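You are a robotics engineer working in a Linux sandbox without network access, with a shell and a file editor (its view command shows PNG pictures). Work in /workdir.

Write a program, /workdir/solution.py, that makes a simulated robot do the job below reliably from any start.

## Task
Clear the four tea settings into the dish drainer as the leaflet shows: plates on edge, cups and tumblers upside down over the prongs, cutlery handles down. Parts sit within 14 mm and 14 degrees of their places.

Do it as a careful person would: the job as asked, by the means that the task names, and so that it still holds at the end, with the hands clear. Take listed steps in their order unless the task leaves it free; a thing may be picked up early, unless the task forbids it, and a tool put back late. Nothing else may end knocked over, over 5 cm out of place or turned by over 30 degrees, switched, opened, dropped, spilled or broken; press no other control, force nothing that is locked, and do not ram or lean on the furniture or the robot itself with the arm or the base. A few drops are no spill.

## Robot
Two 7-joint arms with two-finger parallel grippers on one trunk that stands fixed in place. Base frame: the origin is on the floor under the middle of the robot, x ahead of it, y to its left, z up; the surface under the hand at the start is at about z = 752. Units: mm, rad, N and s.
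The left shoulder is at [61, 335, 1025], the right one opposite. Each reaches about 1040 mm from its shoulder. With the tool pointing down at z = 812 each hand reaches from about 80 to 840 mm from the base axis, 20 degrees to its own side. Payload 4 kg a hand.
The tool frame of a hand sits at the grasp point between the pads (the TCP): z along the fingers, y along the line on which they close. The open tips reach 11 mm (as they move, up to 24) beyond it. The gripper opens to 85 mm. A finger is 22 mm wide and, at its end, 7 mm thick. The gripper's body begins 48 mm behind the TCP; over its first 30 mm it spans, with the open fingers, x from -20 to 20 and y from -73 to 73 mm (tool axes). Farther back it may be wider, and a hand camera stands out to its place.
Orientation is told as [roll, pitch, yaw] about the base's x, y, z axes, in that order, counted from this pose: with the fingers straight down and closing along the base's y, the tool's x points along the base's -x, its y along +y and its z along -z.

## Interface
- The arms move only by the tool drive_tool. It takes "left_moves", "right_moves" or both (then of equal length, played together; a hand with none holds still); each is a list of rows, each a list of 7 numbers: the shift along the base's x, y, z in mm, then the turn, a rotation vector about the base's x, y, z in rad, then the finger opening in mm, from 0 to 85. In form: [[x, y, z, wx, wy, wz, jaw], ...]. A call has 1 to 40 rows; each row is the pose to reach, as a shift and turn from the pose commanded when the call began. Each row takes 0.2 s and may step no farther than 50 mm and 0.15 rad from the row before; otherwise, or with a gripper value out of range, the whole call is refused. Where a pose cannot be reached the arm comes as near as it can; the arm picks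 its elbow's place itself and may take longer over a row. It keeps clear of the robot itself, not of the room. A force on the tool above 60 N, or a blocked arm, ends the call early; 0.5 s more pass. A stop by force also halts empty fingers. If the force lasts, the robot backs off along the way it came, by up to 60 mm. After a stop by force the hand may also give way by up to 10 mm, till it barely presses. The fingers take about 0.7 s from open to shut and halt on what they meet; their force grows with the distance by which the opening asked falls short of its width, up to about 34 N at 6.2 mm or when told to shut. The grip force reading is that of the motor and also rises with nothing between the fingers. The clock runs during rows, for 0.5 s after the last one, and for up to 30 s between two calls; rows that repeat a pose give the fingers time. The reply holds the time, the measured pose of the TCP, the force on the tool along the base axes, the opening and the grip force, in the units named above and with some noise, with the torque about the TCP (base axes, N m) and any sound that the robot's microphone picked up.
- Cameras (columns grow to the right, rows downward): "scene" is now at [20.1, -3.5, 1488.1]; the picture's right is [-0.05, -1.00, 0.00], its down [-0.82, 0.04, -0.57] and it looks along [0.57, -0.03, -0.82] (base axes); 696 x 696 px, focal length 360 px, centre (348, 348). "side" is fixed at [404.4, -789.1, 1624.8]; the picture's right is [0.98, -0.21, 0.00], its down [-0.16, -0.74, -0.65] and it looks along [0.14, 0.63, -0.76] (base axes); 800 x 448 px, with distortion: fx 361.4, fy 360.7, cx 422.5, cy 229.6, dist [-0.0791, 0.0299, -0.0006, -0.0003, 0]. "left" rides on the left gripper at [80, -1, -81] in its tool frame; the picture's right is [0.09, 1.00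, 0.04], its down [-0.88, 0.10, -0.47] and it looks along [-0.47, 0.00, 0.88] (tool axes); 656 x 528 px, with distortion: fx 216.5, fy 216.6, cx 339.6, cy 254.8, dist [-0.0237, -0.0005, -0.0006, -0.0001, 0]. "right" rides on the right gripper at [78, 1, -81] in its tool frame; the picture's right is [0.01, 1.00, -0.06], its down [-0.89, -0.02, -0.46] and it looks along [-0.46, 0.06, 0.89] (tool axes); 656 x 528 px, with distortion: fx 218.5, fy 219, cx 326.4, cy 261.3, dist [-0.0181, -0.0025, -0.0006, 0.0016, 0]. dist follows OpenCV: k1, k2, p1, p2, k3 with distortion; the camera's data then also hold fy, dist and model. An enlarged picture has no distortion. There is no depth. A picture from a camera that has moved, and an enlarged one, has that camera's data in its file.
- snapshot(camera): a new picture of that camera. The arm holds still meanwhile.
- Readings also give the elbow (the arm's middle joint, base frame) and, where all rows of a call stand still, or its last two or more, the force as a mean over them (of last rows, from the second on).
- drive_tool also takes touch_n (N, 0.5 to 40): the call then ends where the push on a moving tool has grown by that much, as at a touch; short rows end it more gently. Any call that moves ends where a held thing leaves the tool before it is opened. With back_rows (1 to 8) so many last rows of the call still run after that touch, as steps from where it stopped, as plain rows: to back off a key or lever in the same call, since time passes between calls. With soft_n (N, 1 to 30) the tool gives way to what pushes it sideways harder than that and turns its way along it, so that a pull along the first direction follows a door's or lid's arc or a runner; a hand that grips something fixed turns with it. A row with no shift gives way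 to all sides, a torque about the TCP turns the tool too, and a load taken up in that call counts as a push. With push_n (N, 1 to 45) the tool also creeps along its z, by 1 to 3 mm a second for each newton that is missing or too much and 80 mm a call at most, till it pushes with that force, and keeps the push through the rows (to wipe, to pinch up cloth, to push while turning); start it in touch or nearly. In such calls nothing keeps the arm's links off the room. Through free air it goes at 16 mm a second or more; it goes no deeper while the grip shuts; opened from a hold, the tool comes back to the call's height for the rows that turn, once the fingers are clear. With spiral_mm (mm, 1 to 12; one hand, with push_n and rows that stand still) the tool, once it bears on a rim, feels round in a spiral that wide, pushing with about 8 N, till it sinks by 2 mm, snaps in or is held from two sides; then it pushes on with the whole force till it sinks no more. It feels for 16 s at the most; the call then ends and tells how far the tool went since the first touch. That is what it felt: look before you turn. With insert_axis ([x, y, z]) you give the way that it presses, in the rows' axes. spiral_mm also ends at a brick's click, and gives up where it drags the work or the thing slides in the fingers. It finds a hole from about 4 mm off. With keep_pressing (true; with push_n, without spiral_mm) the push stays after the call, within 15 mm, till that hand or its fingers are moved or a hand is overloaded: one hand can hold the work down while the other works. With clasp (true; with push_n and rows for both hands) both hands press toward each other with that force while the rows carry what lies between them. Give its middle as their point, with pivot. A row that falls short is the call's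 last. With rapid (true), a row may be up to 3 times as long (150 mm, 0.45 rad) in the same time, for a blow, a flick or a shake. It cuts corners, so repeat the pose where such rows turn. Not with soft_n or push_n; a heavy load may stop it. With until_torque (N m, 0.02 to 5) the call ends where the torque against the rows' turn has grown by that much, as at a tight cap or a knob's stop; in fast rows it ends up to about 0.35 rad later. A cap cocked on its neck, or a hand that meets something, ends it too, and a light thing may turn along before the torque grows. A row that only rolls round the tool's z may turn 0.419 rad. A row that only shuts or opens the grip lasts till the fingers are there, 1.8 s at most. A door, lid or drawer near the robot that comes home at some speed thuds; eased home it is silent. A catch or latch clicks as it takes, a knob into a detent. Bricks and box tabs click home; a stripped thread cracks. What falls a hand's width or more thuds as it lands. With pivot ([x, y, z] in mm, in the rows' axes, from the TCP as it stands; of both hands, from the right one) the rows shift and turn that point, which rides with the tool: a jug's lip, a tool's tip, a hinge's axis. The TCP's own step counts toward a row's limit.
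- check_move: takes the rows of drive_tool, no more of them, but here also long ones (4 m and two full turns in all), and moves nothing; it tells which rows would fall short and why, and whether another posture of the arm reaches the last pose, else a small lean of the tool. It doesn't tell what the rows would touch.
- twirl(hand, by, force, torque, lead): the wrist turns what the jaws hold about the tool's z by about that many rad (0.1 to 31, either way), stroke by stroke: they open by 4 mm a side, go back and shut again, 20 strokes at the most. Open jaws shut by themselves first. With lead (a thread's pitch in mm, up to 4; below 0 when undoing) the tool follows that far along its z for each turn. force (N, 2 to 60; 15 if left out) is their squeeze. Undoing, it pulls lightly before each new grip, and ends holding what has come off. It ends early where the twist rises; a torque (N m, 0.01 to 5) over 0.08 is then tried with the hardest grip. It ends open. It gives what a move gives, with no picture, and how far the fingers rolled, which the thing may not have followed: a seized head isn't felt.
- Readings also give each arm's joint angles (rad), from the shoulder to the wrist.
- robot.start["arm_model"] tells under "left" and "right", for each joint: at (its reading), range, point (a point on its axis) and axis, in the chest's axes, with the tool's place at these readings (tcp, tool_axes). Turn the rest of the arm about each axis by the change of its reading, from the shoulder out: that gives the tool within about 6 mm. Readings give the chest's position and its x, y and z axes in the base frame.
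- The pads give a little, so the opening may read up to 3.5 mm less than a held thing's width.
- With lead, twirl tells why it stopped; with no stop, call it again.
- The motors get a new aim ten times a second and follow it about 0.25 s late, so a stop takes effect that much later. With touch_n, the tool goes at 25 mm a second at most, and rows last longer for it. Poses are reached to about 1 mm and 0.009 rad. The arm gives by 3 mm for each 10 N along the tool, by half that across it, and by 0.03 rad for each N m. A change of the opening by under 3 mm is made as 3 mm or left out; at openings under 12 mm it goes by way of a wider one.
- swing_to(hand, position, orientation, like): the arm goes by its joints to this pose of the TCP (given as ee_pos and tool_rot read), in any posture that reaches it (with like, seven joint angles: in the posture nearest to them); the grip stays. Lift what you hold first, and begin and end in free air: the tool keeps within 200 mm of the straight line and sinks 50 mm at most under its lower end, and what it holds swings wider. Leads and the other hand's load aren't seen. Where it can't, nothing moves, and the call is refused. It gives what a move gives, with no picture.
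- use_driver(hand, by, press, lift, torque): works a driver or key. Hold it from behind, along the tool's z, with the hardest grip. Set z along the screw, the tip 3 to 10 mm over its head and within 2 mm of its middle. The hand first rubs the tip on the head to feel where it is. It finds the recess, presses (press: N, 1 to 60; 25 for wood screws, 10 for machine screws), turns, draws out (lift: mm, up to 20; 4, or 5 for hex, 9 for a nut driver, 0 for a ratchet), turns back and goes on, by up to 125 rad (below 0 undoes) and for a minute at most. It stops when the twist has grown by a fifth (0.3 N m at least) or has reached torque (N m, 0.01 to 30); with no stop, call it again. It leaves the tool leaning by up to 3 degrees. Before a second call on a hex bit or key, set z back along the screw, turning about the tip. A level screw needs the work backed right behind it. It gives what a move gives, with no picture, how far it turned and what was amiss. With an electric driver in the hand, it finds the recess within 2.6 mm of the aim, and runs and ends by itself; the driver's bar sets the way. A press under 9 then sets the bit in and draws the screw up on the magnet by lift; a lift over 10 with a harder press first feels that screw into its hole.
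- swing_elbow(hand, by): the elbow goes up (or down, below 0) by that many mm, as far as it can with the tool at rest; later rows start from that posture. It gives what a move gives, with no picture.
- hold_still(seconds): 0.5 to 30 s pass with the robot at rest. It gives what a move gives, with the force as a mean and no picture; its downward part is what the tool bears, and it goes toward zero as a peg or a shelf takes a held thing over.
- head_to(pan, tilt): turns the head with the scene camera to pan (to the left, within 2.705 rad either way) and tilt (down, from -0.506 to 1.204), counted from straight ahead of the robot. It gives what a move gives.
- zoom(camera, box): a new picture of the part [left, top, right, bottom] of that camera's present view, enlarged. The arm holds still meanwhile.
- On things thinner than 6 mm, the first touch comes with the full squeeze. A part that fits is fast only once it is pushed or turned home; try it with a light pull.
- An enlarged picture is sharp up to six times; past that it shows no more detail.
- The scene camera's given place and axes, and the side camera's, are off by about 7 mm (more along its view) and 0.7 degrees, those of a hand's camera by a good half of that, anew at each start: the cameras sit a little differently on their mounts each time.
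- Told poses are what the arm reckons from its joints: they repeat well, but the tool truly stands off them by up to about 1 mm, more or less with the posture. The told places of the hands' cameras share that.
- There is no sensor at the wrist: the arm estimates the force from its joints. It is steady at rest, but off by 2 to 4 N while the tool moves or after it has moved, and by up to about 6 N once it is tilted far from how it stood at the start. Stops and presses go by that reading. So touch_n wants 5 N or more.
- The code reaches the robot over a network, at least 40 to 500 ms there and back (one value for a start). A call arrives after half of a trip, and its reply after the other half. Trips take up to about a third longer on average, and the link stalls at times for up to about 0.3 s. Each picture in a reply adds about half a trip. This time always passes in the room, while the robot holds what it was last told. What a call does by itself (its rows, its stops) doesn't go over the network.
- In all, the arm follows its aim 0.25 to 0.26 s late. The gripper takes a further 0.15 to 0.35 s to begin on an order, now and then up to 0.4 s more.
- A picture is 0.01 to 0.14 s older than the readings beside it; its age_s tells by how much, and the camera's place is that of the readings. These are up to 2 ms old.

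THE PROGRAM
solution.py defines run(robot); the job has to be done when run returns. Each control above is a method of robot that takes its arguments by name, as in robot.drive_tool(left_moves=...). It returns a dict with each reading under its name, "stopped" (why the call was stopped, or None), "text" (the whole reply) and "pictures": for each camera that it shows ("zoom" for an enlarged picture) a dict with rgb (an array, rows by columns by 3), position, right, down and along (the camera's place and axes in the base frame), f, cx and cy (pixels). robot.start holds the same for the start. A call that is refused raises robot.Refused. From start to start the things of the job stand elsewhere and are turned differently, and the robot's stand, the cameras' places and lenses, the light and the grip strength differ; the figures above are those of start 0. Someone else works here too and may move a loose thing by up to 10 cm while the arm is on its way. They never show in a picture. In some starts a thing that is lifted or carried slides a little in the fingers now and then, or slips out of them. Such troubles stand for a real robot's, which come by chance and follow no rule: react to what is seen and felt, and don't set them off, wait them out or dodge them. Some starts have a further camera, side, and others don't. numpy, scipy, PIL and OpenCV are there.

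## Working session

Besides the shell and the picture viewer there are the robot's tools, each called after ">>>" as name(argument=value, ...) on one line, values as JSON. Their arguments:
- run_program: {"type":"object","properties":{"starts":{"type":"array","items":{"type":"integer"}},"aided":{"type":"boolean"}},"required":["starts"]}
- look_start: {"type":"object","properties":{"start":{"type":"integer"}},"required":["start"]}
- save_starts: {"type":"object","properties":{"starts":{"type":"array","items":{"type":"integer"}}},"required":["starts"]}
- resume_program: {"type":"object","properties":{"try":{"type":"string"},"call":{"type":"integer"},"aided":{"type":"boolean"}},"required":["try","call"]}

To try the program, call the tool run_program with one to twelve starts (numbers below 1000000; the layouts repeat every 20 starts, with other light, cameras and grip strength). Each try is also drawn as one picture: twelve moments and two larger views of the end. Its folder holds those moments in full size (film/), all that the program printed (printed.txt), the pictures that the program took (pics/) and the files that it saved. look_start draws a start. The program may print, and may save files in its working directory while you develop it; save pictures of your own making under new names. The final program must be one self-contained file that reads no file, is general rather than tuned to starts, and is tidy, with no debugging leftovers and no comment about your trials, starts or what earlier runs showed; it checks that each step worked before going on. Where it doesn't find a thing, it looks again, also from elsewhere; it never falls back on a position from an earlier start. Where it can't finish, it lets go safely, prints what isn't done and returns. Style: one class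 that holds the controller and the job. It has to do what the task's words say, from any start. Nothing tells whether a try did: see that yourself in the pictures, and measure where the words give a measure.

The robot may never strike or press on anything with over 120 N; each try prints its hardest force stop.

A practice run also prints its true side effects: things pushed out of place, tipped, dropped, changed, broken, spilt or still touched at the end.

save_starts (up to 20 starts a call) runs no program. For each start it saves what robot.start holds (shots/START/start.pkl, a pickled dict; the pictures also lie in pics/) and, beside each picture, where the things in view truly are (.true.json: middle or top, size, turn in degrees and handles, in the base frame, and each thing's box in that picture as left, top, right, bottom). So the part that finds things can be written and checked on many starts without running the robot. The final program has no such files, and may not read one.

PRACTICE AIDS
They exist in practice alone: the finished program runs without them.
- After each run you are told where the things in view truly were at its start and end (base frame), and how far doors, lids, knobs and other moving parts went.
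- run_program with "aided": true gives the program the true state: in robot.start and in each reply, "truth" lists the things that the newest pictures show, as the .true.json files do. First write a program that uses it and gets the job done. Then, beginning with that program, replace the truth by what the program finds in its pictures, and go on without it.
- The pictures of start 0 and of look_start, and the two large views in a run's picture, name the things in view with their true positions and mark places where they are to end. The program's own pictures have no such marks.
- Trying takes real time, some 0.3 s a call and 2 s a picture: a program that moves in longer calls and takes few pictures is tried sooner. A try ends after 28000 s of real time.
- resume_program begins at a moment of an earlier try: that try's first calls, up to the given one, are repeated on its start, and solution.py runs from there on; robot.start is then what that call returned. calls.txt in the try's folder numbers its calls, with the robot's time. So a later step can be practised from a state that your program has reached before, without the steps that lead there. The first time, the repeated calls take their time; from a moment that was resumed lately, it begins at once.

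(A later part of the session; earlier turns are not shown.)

>>> run_program(starts=[88,89,108,109,120,121,122,123,124,125,126,127], aided=true)

```text
start 88: the program ran to its end; ended at 1434 s after 967 calls; force stops 0; side effects: none; picture: runs/031_start88/film.png
truly, at the start (base frame, mm): dish drainer middle [590.0, 90.0, 790.0], turned -86.0 degrees; blue cake plate middle [466.0, 386.0, 752.0], turned -176.0 degrees; cake fork middle [486.0, 387.0, 764.0], turned -87.0 degrees; coffee spoon middle [451.0, 384.0, 762.0], turned 94.0 degrees; blue cup middle [750.0, 614.0, 769.0], turned 9.0 degrees; yellow tumbler middle [657.0, -370.0, 781.0], turned 118.0 degrees; blue cake plate middle [662.0, 396.0, 752.0], turned -118.0 degrees; cake fork middle [671.0, 413.0, 764.0], turned -28.0 degrees; coffee spoon middle [652.0, 374.0, 762.0], turned 152.0 degrees; blue cup middle [580.0, -348.0, 769.0], turned -166.0 degrees; yellow tumbler middle [607.0, 544.0, 781.0], turned 81.0 degrees; blue cake plate middle [487.0, -242.0, 752.0], turned 89.0 degrees; cake fork middle [486.0, -262.0, 764.0], turned 175.0 degrees; coffee spoon middle [488.0, -221.0, 762.0], turned 179.0 degrees; blue cup middle [500.0, -375.0, 769.0], turned -90.0 degrees; yellow tumbler middle [463.0, 522.0, 781.0], turned -100.0 degrees
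truly, at the end (base frame, mm): dish drainer middle [590.0, 90.0, 790.0], turned -86.0 degrees; blue cake plate middle [632.0, 267.0, 831.0], turned -174.0 degrees; cake fork middle [525.0, 141.0, 817.0], turned 90.0 degrees; coffee spoon middle [478.0, 132.0, 811.0], turned 95.0 degrees; blue cup middle [633.0, -56.0, 780.0], turned -87.0 degrees; yellow tumbler middle [560.0, 40.0, 791.0], turned 177.0 degrees; blue cake plate middle [635.0, 220.0, 832.0], turned -174.0 degrees; cake fork middle [522.0, 184.0, 819.0], turned 95.0 degrees; coffee spoon middle [475.0, 176.0, 811.0], turned 93.0 degrees; blue cup middle [499.0, -64.0, 780.0], turned -85.0 degrees; yellow tumbler middle [627.0, 44.0, 791.0], turned -137.0 degrees; blue cake plate middle [638.0, 173.0, 832.0], turned 14.0 degrees; cake fork middle [516.0, 272.0, 818.0], turned 98.0 degrees; coffee spoon middle [470.0, 263.0, 812.0], turned 98.0 degrees; blue cup middle [567.0, -60.0, 780.0], turned -85.0 degrees; yellow tumbler middle [693.0, 49.0, 791.0], turned 74.0 degrees
All four settings are in the drainer.

start 89: the program ran to its end; ended at 1569 s after 1007 calls; force stops 0; side effects: none; picture: runs/031_start89/film.png
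truly, at the start (base frame, mm): dish drainer middle [479.0, -72.0, 802.0], turned -90.0 degrees; blue cake plate middle [366.0, 255.0, 763.0], turned 24.0 degrees; cake fork middle [347.0, 247.0, 775.0], turned 114.0 degrees; coffee spoon middle [383.0, 263.0, 773.0], turned -66.0 degrees; blue cup middle [671.0, -520.0, 780.0], turned 156.0 degrees; yellow tumbler middle [420.0, 408.0, 792.0], turned 114.0 degrees; blue cake plate middle [545.0, 250.0, 763.0], turned -102.0 degrees; cake fork middle [549.0, 270.0, 775.0], turned -12.0 degrees; coffee spoon middle [544.0, 238.0, 772.0], turned 164.0 degrees; blue cup middle [515.0, 450.0, 780.0], turned 89.0 degrees; yellow tumbler middle [602.0, 440.0, 792.0], turned 85.0 degrees; blue cake plate middle [401.0, -404.0, 763.0], turned -84.0 degrees; cake fork middle [399.0, -384.0, 775.0], turned 6.0 degrees; coffee spoon middle [403.0, -425.0, 773.0], turned 6.0 degrees; blue cup middle [507.0, -507.0, 780.0], turned 60.0 degrees; yellow tumbler middle [416.0, -539.0, 792.0], turned -92.0 degrees
truly, at the end (base frame, mm): dish drainer middle [479.0, -72.0, 802.0], turned -90.0 degrees; blue cake plate middle [533.0, 105.0, 843.0], turned 179.0 degrees; cake fork middle [416.0, -16.0, 830.0], turned 80.0 degrees; coffee spoon middle [369.0, -21.0, 823.0], turned 91.0 degrees; blue cup middle [376.0, -222.0, 791.0], turned -91.0 degrees; yellow tumbler middle [512.0, -120.0, 803.0], turned -164.0 degrees; blue cake plate middle [532.0, 57.0, 843.0], turned -2.0 degrees; cake fork middle [416.0, 28.0, 830.0], turned 85.0 degrees; coffee spoon middle [370.0, 23.0, 823.0], turned 81.0 degrees; blue cup middle [578.0, -222.0, 791.0], turned -89.0 degrees; yellow tumbler middle [445.0, -120.0, 803.0], turned -132.0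 degrees; blue cake plate middle [532.0, 9.0, 843.0], turned -2.0 degrees; cake fork middle [416.0, 117.0, 830.0], turned 88.0 degrees; coffee spoon middle [369.0, 112.0, 823.0], turned 91.0 degrees; blue cup middle [512.0, -221.0, 791.0], turned -91.0 degrees; yellow tumbler middle [378.0, -120.0, 803.0], turned -108.0 degrees
All four settings are in the drainer.

start 108: the program ran to its end; ended at 1626 s after 980 calls; force stops 0; side effects: none; picture: runs/031_start108/film.png
truly, at the start (base frame, mm): dish drainer middle [590.0, 90.0, 790.0], turned -86.0 degrees; blue cake plate middle [466.0, 386.0, 752.0], turned -176.0 degrees; cake fork middle [486.0, 387.0, 764.0], turned -87.0 degrees; coffee spoon middle [452.0, 384.0, 762.0], turned 94.0 degrees; blue cup middle [751.0, 614.0, 769.0], turned 9.0 degrees; yellow tumbler middle [657.0, -370.0, 781.0], turned 118.0 degrees; blue cake plate middle [662.0, 396.0, 752.0], turned -118.0 degrees; cake fork middle [671.0, 413.0, 764.0], turned -28.0 degrees; coffee spoon middle [652.0, 374.0, 762.0], turned 152.0 degrees; blue cup middle [580.0, -348.0, 769.0], turned -166.0 degrees; yellow tumbler middle [607.0, 544.0, 781.0], turned 81.0 degrees; blue cake plate middle [487.0, -242.0, 752.0], turned 89.0 degrees; cake fork middle [486.0, -262.0, 764.0], turned 175.0 degrees; coffee spoon middle [488.0, -221.0, 762.0], turned 179.0 degrees; blue cup middle [500.0, -376.0, 769.0], turned -90.0 degrees; yellow tumbler middle [463.0, 522.0, 781.0], turned -100.0 degrees
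truly, at the end (base frame, mm): dish drainer middle [590.0, 89.0, 790.0], turned -86.0 degrees; blue cake plate middle [631.0, 267.0, 832.0], turned -177.0 degrees; cake fork middle [526.0, 141.0, 818.0], turned 82.0 degrees; coffee spoon middle [478.0, 132.0, 811.0], turned 93.0 degrees; blue cup middle [632.0, -56.0, 780.0], turned -88.0 degrees; yellow tumbler middle [559.0, 40.0, 791.0], turned 155.0 degrees; blue cake plate middle [635.0, 220.0, 831.0], turned -176.0 degrees; cake fork middle [522.0, 184.0, 819.0], turned 80.0 degrees; coffee spoon middle [476.0, 176.0, 811.0], turned 92.0 degrees; blue cup middle [499.0, -63.0, 780.0], turned -86.0 degrees; yellow tumbler middle [626.0, 44.0, 791.0], turned -96.0 degrees; blue cake plate middle [638.0, 172.0, 831.0], turned 12.0 degrees; cake fork middle [514.0, 271.0, 818.0], turned 97.0 degrees; coffee spoon middle [470.0, 263.0, 812.0], turned 90.0 degrees; blue cup middle [564.0, -60.0, 780.0], turned -88.0 degrees; yellow tumbler middle [693.0, 48.0, 791.0], turned 94.0 degrees
All four settings are in the drainer.

start 109: the program ran to its end; ended at 1505 s after 956 calls; force stops 0; side effects: none; picture: runs/031_start109/film.png
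truly, at the start (base frame, mm): dish drainer middle [479.0, -72.0, 802.0], turned -90.0 degrees; blue cake plate middle [366.0, 255.0, 763.0], turned 24.0 degrees; cake fork middle [347.0, 247.0, 775.0], turned 114.0 degrees; coffee spoon middle [383.0, 263.0, 773.0], turned -66.0 degrees; blue cup middle [671.0, -520.0, 780.0], turned 156.0 degrees; yellow tumbler middle [420.0, 408.0, 792.0], turned 114.0 degrees; blue cake plate middle [545.0, 250.0, 763.0], turned -102.0 degrees; cake fork middle [549.0, 270.0, 775.0], turned -12.0 degrees; coffee spoon middle [544.0, 238.0, 772.0], turned 164.0 degrees; blue cup middle [515.0, 450.0, 780.0], turned 89.0 degrees; yellow tumbler middle [602.0, 440.0, 792.0], turned 85.0 degrees; blue cake plate middle [401.0, -404.0, 763.0], turned -84.0 degrees; cake fork middle [399.0, -384.0, 775.0], turned 6.0 degrees; coffee spoon middle [403.0, -425.0, 773.0], turned 6.0 degrees; blue cup middle [507.0, -507.0, 780.0], turned 60.0 degrees; yellow tumbler middle [416.0, -539.0, 792.0], turned -92.0 degrees
truly, at the end (base frame, mm): dish drainer middle [479.0, -72.0, 802.0], turned -90.0 degrees; blue cake plate middle [533.0, 105.0, 843.0], turned 144.0 degrees; cake fork middle [417.0, -16.0, 830.0], turned 85.0 degrees; coffee spoon middle [369.0, -21.0, 823.0], turned 95.0 degrees; blue cup middle [376.0, -221.0, 791.0], turned -90.0 degrees; yellow tumbler middle [512.0, -121.0, 803.0], turned 126.0 degrees; blue cake plate middle [533.0, 57.0, 844.0], turned -5.0 degrees; cake fork middle [417.0, 28.0, 830.0], turned 78.0 degrees; coffee spoon middle [369.0, 23.0, 823.0], turned 91.0 degrees; blue cup middle [579.0, -223.0, 791.0], turned -90.0 degrees; yellow tumbler middle [446.0, -121.0, 803.0], turned 165.0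 degrees; blue cake plate middle [532.0, 8.0, 843.0], turned -2.0 degrees; cake fork middle [417.0, 117.0, 830.0], turned 88.0 degrees; coffee spoon middle [369.0, 112.0, 823.0], turned 90.0 degrees; blue cup middle [512.0, -221.0, 791.0], turned -91.0 degrees; yellow tumbler middle [377.0, -121.0, 803.0], turned -38.0 degrees
All four settings are in the drainer.

start 120: the program ran to its end; ended at 1642 s after 948 calls; force stops 0; side effects: none; picture: runs/031_start120/film.png
truly, at the start (base frame, mm): dish drainer middle [557.0, -53.0, 799.0], turned -97.0 degrees; blue cake plate middle [429.0, 254.0, 762.0], turned -62.0 degrees; cake fork middle [420.0, 272.0, 773.0], turned 28.0 degrees; coffee spoon middle [438.0, 240.0, 771.0], turned -152.0 degrees; blue cup middle [680.0, 407.0, 778.0], turned -129.0 degrees; yellow tumbler middle [666.0, -493.0, 790.0], turned 95.0 degrees; blue cake plate middle [616.0, 276.0, 762.0], turned -94.0 degrees; cake fork middle [618.0, 295.0, 773.0], turned -4.0 degrees; coffee spoon middle [616.0, 253.0, 772.0], turned 176.0 degrees; blue cup middle [591.0, 414.0, 778.0], turned 96.0 degrees; yellow tumbler middle [572.0, -491.0, 790.0], turned 59.0 degrees; blue cake plate middle [500.0, -371.0, 762.0], turned 3.0 degrees; cake fork middle [480.0, -372.0, 773.0], turned 93.0 degrees; coffee spoon middle [520.0, -370.0, 771.0], turned 93.0 degrees; blue cup middle [444.0, -531.0, 778.0], turned -103.0 degrees; yellow tumbler middle [389.0, 454.0, 790.0], turned -93.0 degrees
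truly, at the end (base frame, mm): dish drainer middle [557.0, -53.0, 799.0], turned -97.0 degrees; blue cake plate middle [629.0, 109.0, 839.0], turned -7.0 degrees; cake fork middle [503.0, 7.0, 826.0], turned 78.0 degrees; coffee spoon middle [457.0, 8.0, 820.0], turned 80.0 degrees; blue cup middle [506.0, -192.0, 789.0], turned -96.0 degrees; yellow tumbler middle [519.0, -95.0, 800.0], turned 178.0 degrees; blue cake plate middle [623.0, 63.0, 839.0], turned 3.0 degrees; cake fork middle [508.0, 49.0, 827.0], turned 79.0 degrees; coffee spoon middle [463.0, 50.0, 819.0], turned 76.0 degrees; blue cup middle [570.0, -200.0, 789.0], turned -100.0 degrees; yellow tumbler middle [583.0, -103.0, 800.0], turned -126.0 degrees; blue cake plate middle [617.0, 17.0, 839.0], turned 176.0 degrees; cake fork middle [519.0, 134.0, 826.0], turned 75.0 degrees; coffee spoon middle [474.0, 135.0, 820.0], turned 80.0 degrees; blue cup middle [441.0, -184.0, 789.0], turned -97.0 degrees; yellow tumbler middle [647.0, -112.0, 800.0], turned 76.0 degrees
All four settings are in the drainer.

start 121: the program ran to its end; ended at 2057 s after 1283 calls; force stops 0; side effects: none; picture: runs/031_start121/film.png
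truly, at the start (base frame, mm): dish drainer middle [506.0, 2.0, 791.0], turned -97.0 degrees; blue cake plate middle [387.0, 323.0, 753.0], turned -60.0 degrees; cake fork middle [377.0, 340.0, 765.0], turned 30.0 degrees; coffee spoon middle [392.0, 316.0, 762.0], turned -147.0 degrees; blue cup middle [439.0, 519.0, 770.0], turned -10.0 degrees; yellow tumbler middle [381.0, 468.0, 781.0], turned 120.0 degrees; blue cake plate middle [585.0, 320.0, 753.0], turned -124.0 degrees; cake fork middle [597.0, 336.0, 765.0], turned -34.0 degrees; coffee spoon middle [574.0, 300.0, 763.0], turned 146.0 degrees; blue cup middle [442.0, -492.0, 770.0], turned -25.0 degrees; yellow tumbler middle [619.0, 505.0, 781.0], turned 85.0 degrees; blue cake plate middle [345.0, -305.0, 753.0], turned 74.0 degrees; cake fork middle [339.0, -324.0, 765.0], turned 164.0 degrees; coffee spoon middle [350.0, -282.0, 763.0], turned -16.0 degrees; blue cup middle [350.0, -448.0, 770.0], turned -108.0 degrees; yellow tumbler middle [534.0, 515.0, 781.0], turned -91.0 degrees
truly, at the end (base frame, mm): dish drainer middle [506.0, 2.0, 791.0], turned -97.0 degrees; blue cake plate middle [579.0, 167.0, 831.0], turned -1.0 degrees; cake fork middle [451.0, 64.0, 819.0], turned 83.0 degrees; coffee spoon middle [405.0, 64.0, 812.0], turned 77.0 degrees; blue cup middle [584.0, -154.0, 780.0], turned -97.0 degrees; yellow tumbler middle [597.0, -56.0, 792.0], turned 43.0 degrees; blue cake plate middle [573.0, 120.0, 832.0], turned -28.0 degrees; cake fork middle [457.0, 107.0, 819.0], turned 80.0 degrees; coffee spoon middle [409.0, 107.0, 812.0], turned 96.0 degrees; blue cup middle [453.0, -137.0, 780.0], turned -97.0 degrees; yellow tumbler middle [467.0, -39.0, 792.0], turned 123.0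 degrees; blue cake plate middle [567.0, 74.0, 831.0], turned 169.0 degrees; cake fork middle [468.0, 192.0, 818.0], turned 77.0 degrees; coffee spoon middle [719.0, 419.0, 750.0], turned -89.0 degrees; blue cup middle [519.0, -145.0, 780.0], turned -96.0 degrees; yellow tumbler middle [532.0, -48.0, 792.0], turned -26.0 degrees
Not in the drainer: spoon

start 122: the program ran to its end; ended at 2004 s after 1163 calls; force stops 0; side effects: none; picture: runs/031_start122/film.png
truly, at the start (base frame, mm): dish drainer middle [547.0, -59.0, 794.0], turned -99.0 degrees; blue cake plate middle [501.0, 285.0, 755.0], turned -66.0 degrees; cake fork middle [493.0, 303.0, 767.0], turned 24.0 degrees; coffee spoon middle [510.0, 269.0, 765.0], turned -156.0 degrees; blue cup middle [445.0, 430.0, 773.0], turned 111.0 degrees; yellow tumbler middle [701.0, -514.0, 784.0], turned 125.0 degrees; blue cake plate middle [683.0, 267.0, 755.0], turned -104.0 degrees; cake fork middle [688.0, 287.0, 767.0], turned -17.0 degrees; coffee spoon middle [678.0, 246.0, 765.0], turned -14.0 degrees; blue cup middle [678.0, 434.0, 773.0], turned 53.0 degrees; yellow tumbler middle [768.0, 428.0, 784.0], turned 87.0 degrees; blue cake plate middle [427.0, -364.0, 755.0], turned 168.0 degrees; cake fork middle [447.0, -368.0, 767.0], turned -101.0 degrees; coffee spoon middle [406.0, -359.0, 765.0], turned -102.0 degrees; blue cup middle [521.0, 411.0, 773.0], turned -109.0 degrees; yellow tumbler middle [515.0, -509.0, 784.0], turned -85.0 degrees
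truly, at the end (base frame, mm): dish drainer middle [547.0, -59.0, 794.0], turned -99.0 degrees; blue cake plate middle [629.0, 109.0, 836.0], turned -10.0 degrees; cake fork middle [493.0, 7.0, 822.0], turned 77.0 degrees; coffee spoon middle [445.0, 9.0, 815.0], turned 77.0 degrees; blue cup middle [624.0, -224.0, 783.0], turned -98.0 degrees; yellow tumbler middle [438.0, -90.0, 795.0], turned 171.0 degrees; blue cake plate middle [621.0, 61.0, 836.0], turned 0.0 degrees; cake fork middle [501.0, 51.0, 823.0], turned 74.0 degrees; coffee spoon middle [452.0, 54.0, 816.0], turned 85.0 degrees; blue cup middle [490.0, -203.0, 783.0], turned -99.0 degrees; yellow tumbler middle [641.0, -123.0, 795.0], turned -141.0 degrees; blue cake plate middle [613.0, 13.0, 836.0], turned 176.0 degrees; cake fork middle [515.0, 139.0, 823.0], turned 77.0 degrees; coffee spoon middle [466.0, 142.0, 816.0], turned 75.0 degrees; blue cup middle [557.0, -213.0, 783.0], turned -100.0 degrees; yellow tumbler middle [505.0, -102.0, 795.0], turned -9.0 degrees
All four settings are in the drainer.

start 123: the program ran to its end; ended at 1512 s after 927 calls; force stops 0; side effects: none; picture: runs/031_start123/film.png
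truly, at the start (base frame, mm): dish drainer middle [602.0, -10.0, 798.0], turned -94.0 degrees; blue cake plate middle [582.0, 302.0, 761.0], turned -68.0 degrees; cake fork middle [575.0, 320.0, 772.0], turned 22.0 degrees; coffee spoon middle [589.0, 283.0, 770.0], turned 19.0 degrees; blue cup middle [443.0, -519.0, 777.0], turned -169.0 degrees; yellow tumbler middle [747.0, 426.0, 789.0], turned 82.0 degrees; blue cake plate middle [775.0, 285.0, 761.0], turned -132.0 degrees; cake fork middle [788.0, 299.0, 772.0], turned -42.0 degrees; coffee spoon middle [761.0, 267.0, 771.0], turned 138.0 degrees; blue cup middle [610.0, 443.0, 777.0], turned 42.0 degrees; yellow tumbler middle [828.0, 460.0, 789.0], turned 36.0 degrees; blue cake plate middle [504.0, -328.0, 761.0], turned -84.0 degrees; cake fork middle [502.0, -309.0, 771.0], turned -5.0 degrees; coffee spoon middle [506.0, -348.0, 770.0], turned 6.0 degrees; blue cup middle [654.0, -498.0, 777.0], turned 123.0 degrees; yellow tumbler middle [519.0, 476.0, 789.0], turned -132.0 degrees
truly, at the end (base frame, mm): dish drainer middle [602.0, -10.0, 798.0], turned -94.0 degrees; blue cake plate middle [666.0, 155.0, 837.0], turned 111.0 degrees; cake fork middle [545.0, 48.0, 825.0], turned 84.0 degrees; coffee spoon middle [500.0, 47.0, 819.0], turned 82.0 degrees; blue cup middle [621.0, -154.0, 788.0], turned -96.0 degrees; yellow tumbler middle [630.0, -58.0, 799.0], turned -140.0 degrees; blue cake plate middle [662.0, 109.0, 837.0], turned 177.0 degrees; cake fork middle [548.0, 90.0, 825.0], turned 87.0 degrees; coffee spoon middle [503.0, 89.0, 819.0], turned 85.0 degrees; blue cup middle [686.0, -159.0, 788.0], turned -97.0 degrees; yellow tumbler middle [566.0, -54.0, 799.0], turned -87.0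 degrees; blue cake plate middle [659.0, 63.0, 837.0], turned 173.0 degrees; cake fork middle [555.0, 175.0, 824.0], turned 80.0 degrees; coffee spoon middle [510.0, 174.0, 819.0], turned 75.0 degrees; blue cup middle [494.0, -145.0, 788.0], turned -94.0 degrees; yellow tumbler middle [694.0, -63.0, 799.0], turned 117.0 degrees
All four settings are in the drainer.

start 124: the program ran to its end; ended at 1872 s after 1114 calls; force stops 0; side effects: none; picture: runs/031_start124/film.png
truly, at the start (base frame, mm): dish drainer middle [546.0, 9.0, 799.0], turned -81.0 degrees; blue cake plate middle [490.0, 320.0, 759.0], turned -75.0 degrees; cake fork middle [485.0, 340.0, 771.0], turned 15.0 degrees; coffee spoon middle [496.0, 299.0, 770.0], turned 21.0 degrees; blue cup middle [435.0, 526.0, 777.0], turned 108.0 degrees; yellow tumbler middle [535.0, 489.0, 789.0], turned 92.0 degrees; blue cake plate middle [683.0, 334.0, 759.0], turned -117.0 degrees; cake fork middle [693.0, 352.0, 771.0], turned -27.0 degrees; coffee spoon middle [674.0, 315.0, 770.0], turned -27.0 degrees; blue cup middle [631.0, 464.0, 777.0], turned 44.0 degrees; yellow tumbler middle [724.0, 475.0, 789.0], turned 53.0 degrees; blue cake plate middle [435.0, -330.0, 759.0], turned -91.0 degrees; cake fork middle [435.0, -309.0, 771.0], turned -1.0 degrees; coffee spoon middle [435.0, -351.0, 770.0], turned -1.0 degrees; blue cup middle [569.0, -454.0, 777.0], turned 89.0 degrees; yellow tumbler middle [389.0, -442.0, 789.0], turned -142.0 degrees
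truly, at the end (base frame, mm): dish drainer middle [546.0, 9.0, 799.0], turned -81.0 degrees; blue cake plate middle [572.0, 195.0, 841.0], turned 14.0 degrees; cake fork middle [474.0, 55.0, 828.0], turned 87.0 degrees; coffee spoon middle [428.0, 43.0, 821.0], turned 93.0 degrees; blue cup middle [670.0, -126.0, 788.0], turned -81.0 degrees; yellow tumbler middle [655.0, -23.0, 800.0], turned 58.0 degrees; blue cake plate middle [580.0, 147.0, 841.0], turned -171.0 degrees; cake fork middle [468.0, 100.0, 827.0], turned 94.0 degrees; coffee spoon middle [422.0, 88.0, 821.0], turned 101.0 degrees; blue cup middle [603.0, -135.0, 788.0], turned -80.0 degrees; yellow tumbler middle [588.0, -34.0, 800.0], turned -17.0 degrees; blue cake plate middle [587.0, 98.0, 841.0], turned 8.0 degrees; cake fork middle [456.0, 189.0, 828.0], turned 95.0 degrees; coffee spoon middle [408.0, 176.0, 821.0], turned 101.0 degrees; blue cup middle [466.0, -156.0, 788.0], turned -83.0 degrees; yellow tumbler middle [520.0, -43.0, 800.0], turned 110.0 degrees
All four settings are in the drainer.

start 125: the program ran to its end; ended at 1403 s after 938 calls; force stops 0; side effects: none; picture: runs/031_start125/film.png
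truly, at the start (base frame, mm): dish drainer middle [543.0, 35.0, 808.0], turned -91.0 degrees; blue cake plate middle [402.0, 347.0, 770.0], turned -77.0 degrees; cake fork middle [398.0, 366.0, 782.0], turned 13.0 degrees; coffee spoon middle [407.0, 331.0, 779.0], turned -167.0 degrees; blue cup middle [570.0, 513.0, 787.0], turned -49.0 degrees; yellow tumbler middle [476.0, 489.0, 798.0], turned 105.0 degrees; blue cake plate middle [603.0, 343.0, 770.0], turned -115.0 degrees; cake fork middle [611.0, 361.0, 782.0], turned -25.0 degrees; coffee spoon middle [594.0, 321.0, 780.0], turned 155.0 degrees; blue cup middle [668.0, 529.0, 787.0], turned -33.0 degrees; yellow tumbler middle [344.0, 469.0, 798.0], turned 68.0 degrees; blue cake plate middle [417.0, -273.0, 770.0], turned -110.0 degrees; cake fork middle [424.0, -255.0, 782.0], turned -20.0 degrees; coffee spoon middle [409.0, -292.0, 780.0], turned -20.0 degrees; blue cup middle [370.0, -458.0, 787.0], turned -108.0 degrees; yellow tumbler middle [482.0, -474.0, 798.0], turned -97.0 degrees
truly, at the end (base frame, mm): dish drainer middle [543.0, 35.0, 808.0], turned -91.0 degrees; blue cake plate middle [596.0, 206.0, 848.0], turned 0.0 degrees; cake fork middle [482.0, 90.0, 835.0], turned 86.0 degrees; coffee spoon middle [436.0, 85.0, 829.0], turned 85.0 degrees; blue cup middle [637.0, -112.0, 797.0], turned -92.0 degrees; yellow tumbler middle [574.0, -13.0, 809.0], turned -46.0 degrees; blue cake plate middle [596.0, 159.0, 848.0], turned -125.0 degrees; cake fork middle [482.0, 133.0, 835.0], turned 80.0 degrees; coffee spoon middle [435.0, 128.0, 829.0], turned 85.0 degrees; blue cup middle [574.0, -111.0, 797.0], turned -90.0 degrees; yellow tumbler middle [637.0, -14.0, 809.0], turned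 82.0 degrees; blue cake plate middle [595.0, 113.0, 849.0], turned 0.0 degrees; cake fork middle [484.0, 219.0, 835.0], turned 85.0 degrees; coffee spoon middle [437.0, 214.0, 829.0], turned 86.0 degrees; blue cup middle [507.0, -110.0, 797.0], turned -91.0 degrees; yellow tumbler middle [509.0, -13.0, 809.0], turned 26.0 degrees
All four settings are in the drainer.

start 126: the program ran to its end; ended at 1492 s after 980 calls; force stops 0; side effects: none; picture: runs/031_start126/film.png
truly, at the start (base frame, mm): dish drainer middle [515.0, -94.0, 789.0], turned -91.0 degrees; blue cake plate middle [357.0, 262.0, 751.0], turned -84.0 degrees; cake fork middle [355.0, 282.0, 763.0], turned 6.0 degrees; coffee spoon middle [360.0, 246.0, 761.0], turned -174.0 degrees; blue cup middle [569.0, -564.0, 768.0], turned 93.0 degrees; yellow tumbler middle [424.0, 360.0, 779.0], turned 123.0 degrees; blue cake plate middle [561.0, 267.0, 751.0], turned -94.0 degrees; cake fork middle [563.0, 287.0, 763.0], turned -4.0 degrees; coffee spoon middle [561.0, 244.0, 761.0], turned 176.0 degrees; blue cup middle [502.0, 397.0, 768.0], turned 83.0 degrees; yellow tumbler middle [572.0, 388.0, 779.0], turned 120.0 degrees; blue cake plate middle [413.0, -386.0, 751.0], turned -88.0 degrees; cake fork middle [413.0, -366.0, 763.0], turned 2.0 degrees; coffee spoon middle [413.0, -406.0, 761.0], turned 2.0 degrees; blue cup middle [496.0, -574.0, 768.0], turned 71.0 degrees; yellow tumbler middle [290.0, 385.0, 779.0], turned -103.0 degrees
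truly, at the end (base frame, mm): dish drainer middle [515.0, -94.0, 789.0], turned -91.0 degrees; blue cake plate middle [569.0, 77.0, 829.0], turned 178.0 degrees; cake fork middle [454.0, -39.0, 817.0], turned 78.0 degrees; coffee spoon middle [408.0, -43.0, 810.0], turned 81.0 degrees; blue cup middle [414.0, -236.0, 778.0], turned -92.0 degrees; yellow tumbler middle [547.0, -142.0, 790.0], turned -164.0 degrees; blue cake plate middle [569.0, 30.0, 829.0], turned -3.0 degrees; cake fork middle [456.0, 4.0, 816.0], turned 91.0 degrees; coffee spoon middle [409.0, 0.0, 810.0], turned 70.0 degrees; blue cup middle [610.0, -240.0, 778.0], turned -88.0 degrees; yellow tumbler middle [481.0, -140.0, 790.0], turned 159.0 degrees; blue cake plate middle [568.0, -16.0, 829.0], turned -2.0 degrees; cake fork middle [457.0, 90.0, 816.0], turned 87.0 degrees; coffee spoon middle [412.0, 86.0, 810.0], turned 87.0 degrees; blue cup middle [479.0, -238.0, 778.0], turned -92.0 degrees; yellow tumbler middle [611.0, -142.0, 790.0], turned 172.0 degrees
All four settings are in the drainer.

start 127: the program ran to its end; ended at 1471 s after 974 calls; force stops 0; side effects: none; picture: runs/031_start127/film.png
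truly, at the start (base frame, mm): dish drainer middle [657.0, -59.0, 802.0], turned -92.0 degrees; blue cake plate middle [556.0, 253.0, 765.0], turned -75.0 degrees; cake fork middle [551.0, 272.0, 776.0], turned 15.0 degrees; coffee spoon middle [561.0, 237.0, 774.0], turned -165.0 degrees; blue cup middle [779.0, -531.0, 782.0], turned -83.0 degrees; yellow tumbler middle [716.0, 389.0, 793.0], turned 123.0 degrees; blue cake plate middle [766.0, 248.0, 765.0], turned -91.0 degrees; cake fork middle [766.0, 268.0, 776.0], turned -1.0 degrees; coffee spoon middle [765.0, 228.0, 774.0], turned -7.0 degrees; blue cup middle [622.0, 387.0, 782.0], turned 38.0 degrees; yellow tumbler middle [804.0, 386.0, 793.0], turned 89.0 degrees; blue cake plate middle [566.0, -389.0, 765.0], turned -93.0 degrees; cake fork middle [568.0, -370.0, 776.0], turned -3.0 degrees; coffee spoon middle [565.0, -410.0, 774.0], turned -3.0 degrees; blue cup middle [542.0, -540.0, 782.0], turned -95.0 degrees; yellow tumbler middle [623.0, -538.0, 793.0], turned -104.0 degrees
truly, at the end (base frame, mm): dish drainer middle [657.0, -60.0, 802.0], turned -92.0 degrees; blue cake plate middle [716.0, 111.0, 843.0], turned -3.0 degrees; cake fork middle [598.0, -3.0, 830.0], turned 99.0 degrees; coffee spoon middle [552.0, -6.0, 823.0], turned 84.0 degrees; blue cup middle [554.0, -203.0, 792.0], turned -91.0 degrees; yellow tumbler middle [689.0, -108.0, 803.0], turned -35.0 degrees; blue cake plate middle [714.0, 64.0, 843.0], turned -176.0 degrees; cake fork middle [600.0, 40.0, 830.0], turned 78.0 degrees; coffee spoon middle [553.0, 37.0, 823.0], turned 83.0 degrees; blue cup middle [750.0, -209.0, 792.0], turned -92.0 degrees; yellow tumbler middle [622.0, -106.0, 803.0], turned -42.0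 degrees; blue cake plate middle [712.0, 17.0, 844.0], turned 176.0 degrees; cake fork middle [604.0, 127.0, 830.0], turned 86.0 degrees; coffee spoon middle [557.0, 124.0, 823.0], turned 88.0 degrees; blue cup middle [685.0, -208.0, 792.0], turned -92.0 degrees; yellow tumbler middle [557.0, -102.0, 803.0], turned 20.0 degrees
All four settings are in the drainer.
```

```bash
cd /workdir; sed -n 120,424p src/b_arm.py
```

```text
        return Record(into=inverse(frame @ pose((0, 0, (low + high) / 2))), radius=(inner + outer) / 2,
                      half=np.array([outer - inner, high - low]) / 2)

    @staticmethod
    def gap(points, radii, solids):
        """The least distance between each row of balls and the solids."""
        least = np.full(points.shape[:-2], 200.0)
        for solid in solids:
            local = points @ solid.into[:3, :3].T + solid.into[:3, 3]
            if len(solid.half) == 2:
                local = np.stack([np.hypot(local[..., 0], local[..., 1]) - solid.radius, local[..., 2]], -1)
            outside = length(np.maximum(np.abs(local) - solid.half, 0), axis=-1)
            least = np.minimum(least, (outside - radii).min(-1))
        return least

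    def hand_gap(self, hand, poses, opening, solids):
        balls = self.hand_balls(hand, opening)
        return self.gap(carry(poses, balls[:, :3]), balls[:, 3], solids)

    def solids_of(self, kind, frame):
        if kind == "plate":
            rings, boxes = [(0, 44, 0, 6), (44, 51, 3, 11), (51, 58, 8, 15), (58, 74.7, 13, 18)], []
        elif kind in VESSELS:
            rings = [(0, ROUND[kind].mouth[0] - 0.5, 0, ROUND[kind].mouth[1])]
            boxes = [((20, -3.5, 12), (45, 3.5, 46))] * (kind == "cup")
        else:
            edge = edge_of(kind)
            parts = [np.r_[edge[k:k + 4], edge[k:k + 4] * [1, -1, 1]] for k in range(0, len(edge) - 1, 3)]
            rings, boxes = [], [(part.min(0) - EZ, part.max(0) + EZ) for part in parts]
        return ([self.ring(frame, *self.scale * np.array(ring)) for ring in rings]
                + [self.box(frame, *self.scale * np.array(box)) for box in boxes])

    def rack_solids(self):
        s = self.scale
        boxes = [((-210, -143, 0), (210, 143, RACK_FLOOR)), BLOCK]
        boxes += [((-190, v - 2.5, 0), (-15, v + 2.5, PEG_TOP)) for v in (26.6, 80)]
        boxes += [((-210, v - 2.5, 0), (-4, v + 2.5, 31)) for v in (10.6, 95.6)]
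        boxes += [((-210, v - 3, 0), (210, v + 3, 34)) for v in (-140, 140)]
        boxes += [((u - 3, -143, 0), (u + 3, 143, 34)) for u in (-207, 207)]
        boxes += [((u - 2, v - 2, 0), (u + 2, v + 2, PRONG_TOP[kind])) for kind, u in PRONG_U.items() for v in PRONG_V]
        return [self.box(self.rack, s * np.array(low), s * np.array(high)) for low, high in boxes]

    def solids(self, *without):
        """The table, then all that stands on it, but for the given things and those in the hands."""
        skipped = [id(thing) for thing in (*without, *self.held.values())]
        solids = [self.box(np.eye(4), (-300, -1500, 0), (2500, 1500, self.table))] + self.furniture
        solids += [] if self.rack is None else self.rack_solids()
        for thing in self.things:
            if id(thing) not in skipped and thing.pose is not None:
                solids += self.solids_of(thing.kind, thing.pose)
        return solids

    def body_balls(self, hand, q, loaded=True):
        """Middles and radii of the balls that cover an arm with its hand and load, for rows of joint angles."""
        balls = self.hand_balls(hand, self.opening(hand))
        if loaded and self.held[hand]:
            balls = np.r_[balls, self.load_balls(self.held[hand])]
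        links = self.arm_balls(hand, q)
        points = np.concatenate([carry(self.forward(hand, q)[2], balls[:, :3]), links], 1)
        return points, np.r_[balls[:, 3], np.full(links.shape[1], 55.0)]

    def load_balls(self, thing):
        if thing.kind == "plate":
            balls = [(*(58 * heading(a) + 10 * EZ), 18) for a in np.arange(12) * 30 * DEG] + [(0, 0, 10, 25)]
        elif thing.kind in VESSELS:
            balls = [(0, 0, z, 31) for z in (18, ROUND[thing.kind].mouth[1] - 18)] + [(30, 0, 28, 18)]
        else:
            balls = [(x, 0, 0, 12) for x in range(-60, 61, 20)]
        balls = self.scale * np.array(balls, float)
        return np.c_[carry(thing.grip, balls[:, :3]), balls[:, 3]]

    def gap_between_arms(self, hand, q, other_q=None, thinnest=8):
        """The distance between the arms with their loads; the robot wants its thick links farther apart."""
        other_q = self.joints(OTHER[hand])[None] if other_q is None else other_q
        (points, radii), (others, other_radii) = (
            (points[:, radii > thinnest], (radii + 22 * (radii > 45))[radii > thinnest])
            for points, radii in (self.body_balls(hand, q), self.body_balls(OTHER[hand], other_q)))
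        apart = length(points[:, :, None] - others[:, None], axis=-1)
        return (apart - radii[:, None] - other_radii).min((1, 2))

    def path_gaps(self, hand, path):
        """The clearance of an arm with its load at each step of a path of joint angles."""
        return np.minimum(self.gap(*self.body_balls(hand, path), self.solids()), self.gap_between_arms(hand, path))

    # -------------------------------------------------------------------- planning

    def strain(self, hand, first, ways):
        """How awkward it is to go each way (a row of poses) from each first posture."""
        q, room, bend, stride = first, np.inf, np.inf, 0.0
        for step in range(ways.shape[1]):
            following, left = self.solve(hand, q, ways[:, step], 6 if step else 1)
            stride = np.maximum(stride, np.abs(following - q).max(1))
            q, room = following, np.minimum(room, left)
            bend = np.minimum(bend, q[:, 5] * np.sign(first[:, 5]))
        gap = self.gap(self.arm_balls(hand, q)[:, :-1], 55.0, self.solids())
        strain = (0.8 * (first[:, 5] < 0) + 12 * np.maximum(0, 0.35 - room) + 6 * np.maximum(0, 0.4 - bend)
                  + 3 * np.maximum(0, 0.3 - first[:, 1]) + 0.5 * np.maximum(0, np.abs(first[:, 2] + 0.5) - 0.5))
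        return np.where((room < 0.08) | (gap < 15) | (bend < 0.1) | (stride > 1.2), np.inf, strain)

    def best_postures(self, hand, ways, effort):
        """For each way its best first posture and the cost of taking that up."""
        index, first = self.postures(hand, ways[:, 0])
        costs, best = np.full(len(ways), np.inf), np.zeros((len(ways), 7))
        if len(index):
            change = np.abs(first - self.joints(hand))
            cost = effort * (0.5 * change.max(1) + 0.1 * change.sum(1)) + self.strain(hand, first, ways[index])
            for k in np.argsort(-cost):
                costs[index[k]], best[index[k]] = cost[k], first[k]
        return best, costs

    def choose(self, hand, ways, costs=0.0, effort=1.0, batch=80):
        """A plan for the cheapest of the ways that the arm can go, or None."""
        ways, costs = np.asarray(ways), costs + self.variety * self.random.random(len(ways))
        order = [k for k in np.argsort(costs, kind="stable") if np.isfinite(costs[k])]
        found = None
        for begin in range(0, len(order), batch):
            part = order[begin:begin + batch]
            if found and found.cost < costs[part[0]] + 0.5:
                break
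            q, extra = self.best_postures(hand, ways[part], effort)
            total = extra + costs[part]
            k = int(np.argmin(total))
            if total[k] < (found.cost if found else np.inf):
                found = Record(hand=hand, index=part[k], way=ways[part[k]], q=q[k], cost=total[k])
        return found

    # ---------------------------------------------------------------------- moving

    @staticmethod
    def steps(start, targets, stride, twist):
        """Poses from start through the targets, no farther apart than stride and twist."""
        poses = []
        for target in targets:
            change = difference(start, target)
            count = int(max(1, np.ceil(length(change[:3]) / stride), np.ceil(length(change[3:]) / twist)))
            poses += [nudged(start, change * k / count) for k in range(1, count + 1)]
            start = target
        return poses

    def note(self, hand, reply, target):
        """Takes in the reply to a move and tells whether the tool got to its target."""
        self.state.update(reply)
        error = difference(self.tool(hand), target)
        arrived = not reply["stopped"] and length(error[:3]) < 6 and length(error[3:]) < 0.05
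        self.aim[hand] = target if arrived else self.tool(hand)
        if not arrived or "sound" in reply["text"]: self.log("   short:", hand, reply["stopped"], error.round(2), self.joints(hand), [l for l in reply["text"].split("\n") if not l.startswith(("left_", "right_", "chest", "head"))])  # DEBUG
        if "left the tool" in (reply["stopped"] or ""):
            self.state.update(self.robot.hold_still(seconds=2.0))
        self.check_hold()
        return arrived

    def check_hold(self):
        """Moves the held things along with the hands, and gives up one on which the fingers have shut."""
        for hand, thing in self.held.items():
            if thing:
                thing.pose = self.tool(hand) @ thing.grip
                if self.opening(hand) < max(1.0, thing.width - 12):
                    self.held[hand] = None
                    self.forget(thing)
                    raise RuntimeError(f"a {thing.kind} slipped out of the {hand} hand")

    def drive(self, hand, *targets, jaw=None, stride=STRIDE, twist=TWIST, rest=0, **options):
        """Moves the tool in straight lines through the targets; tells whether it got there."""
        if jaw is not None:
            self.jaw[hand] = float(np.clip(jaw, 0, 85))
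        poses = self.steps(self.aim[hand], targets, stride, twist) + [targets[-1]] * rest
        for begin in range(0, len(poses), 40):
            part = poses[begin:begin + 40]
            rows = [difference(self.aim[hand], step).tolist() + [self.jaw[hand]] for step in part]
            if not self.note(hand, self.robot.drive_tool(**{hand + "_moves": rows}, **options), part[-1]):
                return False
        return True

    def grip(self, hand, *openings, rest=1):
        """Takes the fingers through these openings and returns the one that they end at."""
        openings = [float(np.clip(opening, 0, 85)) for opening in openings]
        self.jaw[hand] = openings[-1]
        rows = [[0.0] * 6 + [opening] for opening in openings + openings[-1:] * rest]
        self.note(hand, self.robot.drive_tool(**{hand + "_moves": rows}), self.aim[hand])
        return self.opening(hand)

    def swing(self, hand, q):
        target = self.forward(hand, q[None])[2][0]
        rotation = target[:3, :3] @ DOWN
        yaw = np.arctan2(rotation[1, 0], rotation[0, 0])
        rest = turn(EZ, -yaw) @ rotation
        angles = [np.arctan2(-rest[1, 2], rest[1, 1]), np.arctan2(-rest[2, 0], rest[0, 0]), yaw]
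        reply = self.robot.swing_to(hand=hand, position=target[:3, 3].tolist(),
                                    orientation=[float(a) for a in angles], like=q.tolist())
        return self.note(hand, reply, target)

    def follow(self, hand, poses):
        """The joint angles with which the arm would follow these poses, or None where it could not."""
        path = [self.joints(hand)]
        for step in poses:
            q, room = self.solve(hand, path[-1][None], step[None], 3)
            if room[0] < 0.05 or np.abs(q[0] - path[-1]).max() > 0.4:
                return None
            path.append(q[0])

    def is_clear(self, hand, path, wanted):
        """Whether a path keeps the wanted clearance, or near its ends at least the one that they have."""
        gaps = self.path_gaps(hand, path)
        gone = np.r_[0, np.cumsum(np.abs(np.diff(path, axis=0)).max(1))]
        needed = np.minimum(gaps[0] - 2 + 25 * gone, gaps[-1] - 2 + 25 * (gone[-1] - gone))
        return bool(np.all(gaps >= np.minimum(needed, wanted)))

    @staticmethod
    def blend(start, end):
        return np.linspace(start, end, int(np.abs(end - start).max() / 0.07) + 4)

    def paths(self, hand, goal):
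        """Paths of joint angles to a posture, with the TCP on a straight line, then on arches and detours."""
        plain = self.blend(self.joints(hand), goal)
        tools = self.forward(hand, plain)[2]
        part = np.linspace(0, 1, len(plain))[:, None]
        line = tools[0, :3, 3] + part * (tools[-1, :3, 3] - tools[0, :3, 3])
        arch = np.minimum(1, 3.5 * np.minimum(part, 1 - part))
        inward = np.r_[480, SIDE[hand] * 330, 0] - line.mean(0) * [1, 1, 0]
        detours = self.random.uniform((-220, -200, 30), (80, 200, 300), (20, 3))
        for bulge in (*np.outer((0, 50, 110), EZ), *np.outer((60, 140, 240), EZ) + inward, *detours):
            tools[:, :3, 3] = line + arch * bulge
            path, room = self.solve(hand, plain, tools, 8, oriented=False)
            if room[1:-1].min() > min(0.03, room[0] - 0.03):
                yield path
        yield plain

    def can_swing(self, hand, start, end, wanted):
        path = self.blend(start, end)
        points = self.forward(hand, path)[2][:, :3, 3]
        line = np.linspace(points[0], points[-1], len(points))
        return (length(points - line, axis=1).max() < 120 and points[:, 2].min() > line[:, 2].min() - 30
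                and self.is_clear(hand, path, wanted))

    def driven_way(self, plan, path, wanted):
        """Poses along a path by which the arm can be driven into a posture fit for the plan, or None."""
        hand = plan.hand
        tools = self.forward(hand, path)[2]
        marks = [self.aim[hand]]
        for here, following in zip(tools[1:], tools[2:]):
            change = difference(marks[-1], following)
            if length(change[:3]) > STRIDE or length(change[3:]) > TWIST:
                marks.append(here)
        marks = marks[1:] + [plan.way[0]]
        driven = self.follow(hand, self.steps(self.aim[hand], marks, STRIDE, TWIST))
        if driven is None or np.abs(driven[:, 5]).min() < 0.25 or np.abs(driven[-1] - plan.q).max() > 0.9:
            return None
        reached, planned = self.strain(hand, np.array([driven[-1], plan.q]), np.array([plan.way] * 2))
        return marks if reached < planned + 0.4 and self.is_clear(hand, driven, wanted) else None

    def swing_along(self, hand, path, wanted):
        at, last = 0, len(path) - 1
        farthest = last
        while at < last:
            ahead = range(farthest, at, -3)
            to = next((k for k in ahead if self.can_swing(hand, path[at], path[k], wanted - 5)), ahead[-1])
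            try:
                if not self.swing(hand, path[to]):
                    return False
                at, farthest = to, last
            except self.robot.Refused:
                if to - at < 2:
                    return False
                farthest = (at + to) // 2
        return True

    def make_room(self, plan):
        """Takes the other arm as far aside as a plan needs."""
        hand = plan.hand
        passing = next(self.paths(hand, plan.q))
        gaps, aside = self.gap_between_arms(hand, passing), None
        for place in PARKING:
            if gaps[-1] < 80 or gaps.min() < min(45, gaps[0] - 5):
                aside = self.plan_parking(OTHER[hand], place)
                gaps = self.gap_between_arms(hand, passing, aside.q[None])
        if aside:
            self.travel(aside, alone=True)

    def travel(self, plan, alone=False):
        """Takes the arm through free air to the beginning of a planned way; the other arm makes room."""
        hand, blocked = plan.hand, 0
        if not alone:
            self.make_room(plan)
        for wanted in (30, 30, 15, 8):
            paths = islice(self.paths(hand, plan.q), 2 * blocked, None)
            path = next((path for path in paths if self.is_clear(hand, path, wanted)), None)
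            if path is not None:
                marks = self.driven_way(plan, path, wanted)
                if self.drive(hand, *marks) if marks else self.swing_along(hand, path, wanted):
                    return
                blocked += 1
        raise RuntimeError(f"the {hand} arm finds no free way")

    def plan_parking(self, hand, place):
        position = (place[0], SIDE[hand] * place[1], self.table + 270)
        ways = pose(position, turn(EZ, np.arange(0, 360, 20) * DEG) @ DOWN)[:, None]
        return required(self.choose(hand, ways), f"the {hand} arm can't get out of the way")

    def park(self, hand):
        """Takes the hand up and out to its own side."""
        self.travel(self.plan_parking(hand, PARKING[0]))

    def inner_first(self):
        return sorted(HANDS, key=lambda hand: SIDE[hand] * self.aim[hand][1, 3])
```

```bash
cd /workdir; ls runs | grep 031; grep TROUBLE runs/031_*/log.txt | cut -c1-220
```

```text
031_start108
031_start109
031_start120
031_start121
031_start122
031_start123
031_start124
031_start125
031_start126
031_start127
031_start88
031_start89
runs/031_start108/log.txt:1009 TROUBLE a cup slipped out of the left hand
runs/031_start120/log.txt:1000 TROUBLE a cup is no longer where it was
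runs/031_start121/log.txt: 242 TROUBLE a spoon slipped out of the left hand
runs/031_start121/log.txt: 444 TROUBLE a spoon is nowhere to be seen
runs/031_start121/log.txt: 883 TROUBLE the right hand did not get hold of a spoon
runs/031_start121/log.txt: 905 TROUBLE the right hand did not get hold of a spoon
runs/031_start121/log.txt: 922 TROUBLE the right hand did not get hold of a spoon
runs/031_start121/log.txt:1010 TROUBLE the right hand did not get hold of a spoon
runs/031_start121/log.txt:1025 TROUBLE the right hand did not get hold of a spoon
runs/031_start121/log.txt:1040 TROUBLE the right hand did not get hold of a spoon
runs/031_start121/log.txt:1131 TROUBLE the right hand did not get hold of a spoon
runs/031_start121/log.txt:1148 TROUBLE the right hand did not get hold of a spoon
runs/031_start121/log.txt:1477 TROUBLE a cup has turned in the fingers
runs/031_start121/log.txt:1890 TROUBLE a tumbler slipped out of the right hand
runs/031_start122/log.txt: 181 TROUBLE a spoon slipped out of the left hand
runs/031_start122/log.txt: 830 TROUBLE a plate slipped out of the left hand
runs/031_start122/log.txt:1317 TROUBLE a tumbler is no longer where it was
runs/031_start122/log.txt:1708 TROUBLE a fork does not sit in its place
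runs/031_start122/log.txt:1772 TROUBLE a fork did not go down into its place
runs/031_start122/log.txt:1783 TROUBLE a fork did not go down into its place
runs/031_start122/log.txt:1795 TROUBLE a fork did not go down into its place
runs/031_start124/log.txt: 505 TROUBLE a fork does not sit in its place
runs/031_start124/log.txt: 542 TROUBLE a fork did not go down into its place
runs/031_start124/log.txt: 553 TROUBLE a fork did not go down into its place
runs/031_start124/log.txt: 566 TROUBLE a fork did not go down into its place
runs/031_start124/log.txt: 787 TROUBLE a fork slipped out of the left hand
runs/031_start124/log.txt:1558 TROUBLE a tumbler slipped out of the left hand
runs/031_start126/log.txt: 642 TROUBLE a plate is no longer where it was
runs/031_start127/log.txt: 520 TROUBLE a fork slipped out of the right hand
runs/031_start88/log.txt: 175 TROUBLE a spoon slipped out of the left hand
runs/031_start89/log.txt: 173 TROUBLE a spoon slipped out of the left hand
runs/031_start89/log.txt: 290 TROUBLE a spoon slipped out of the right hand
```

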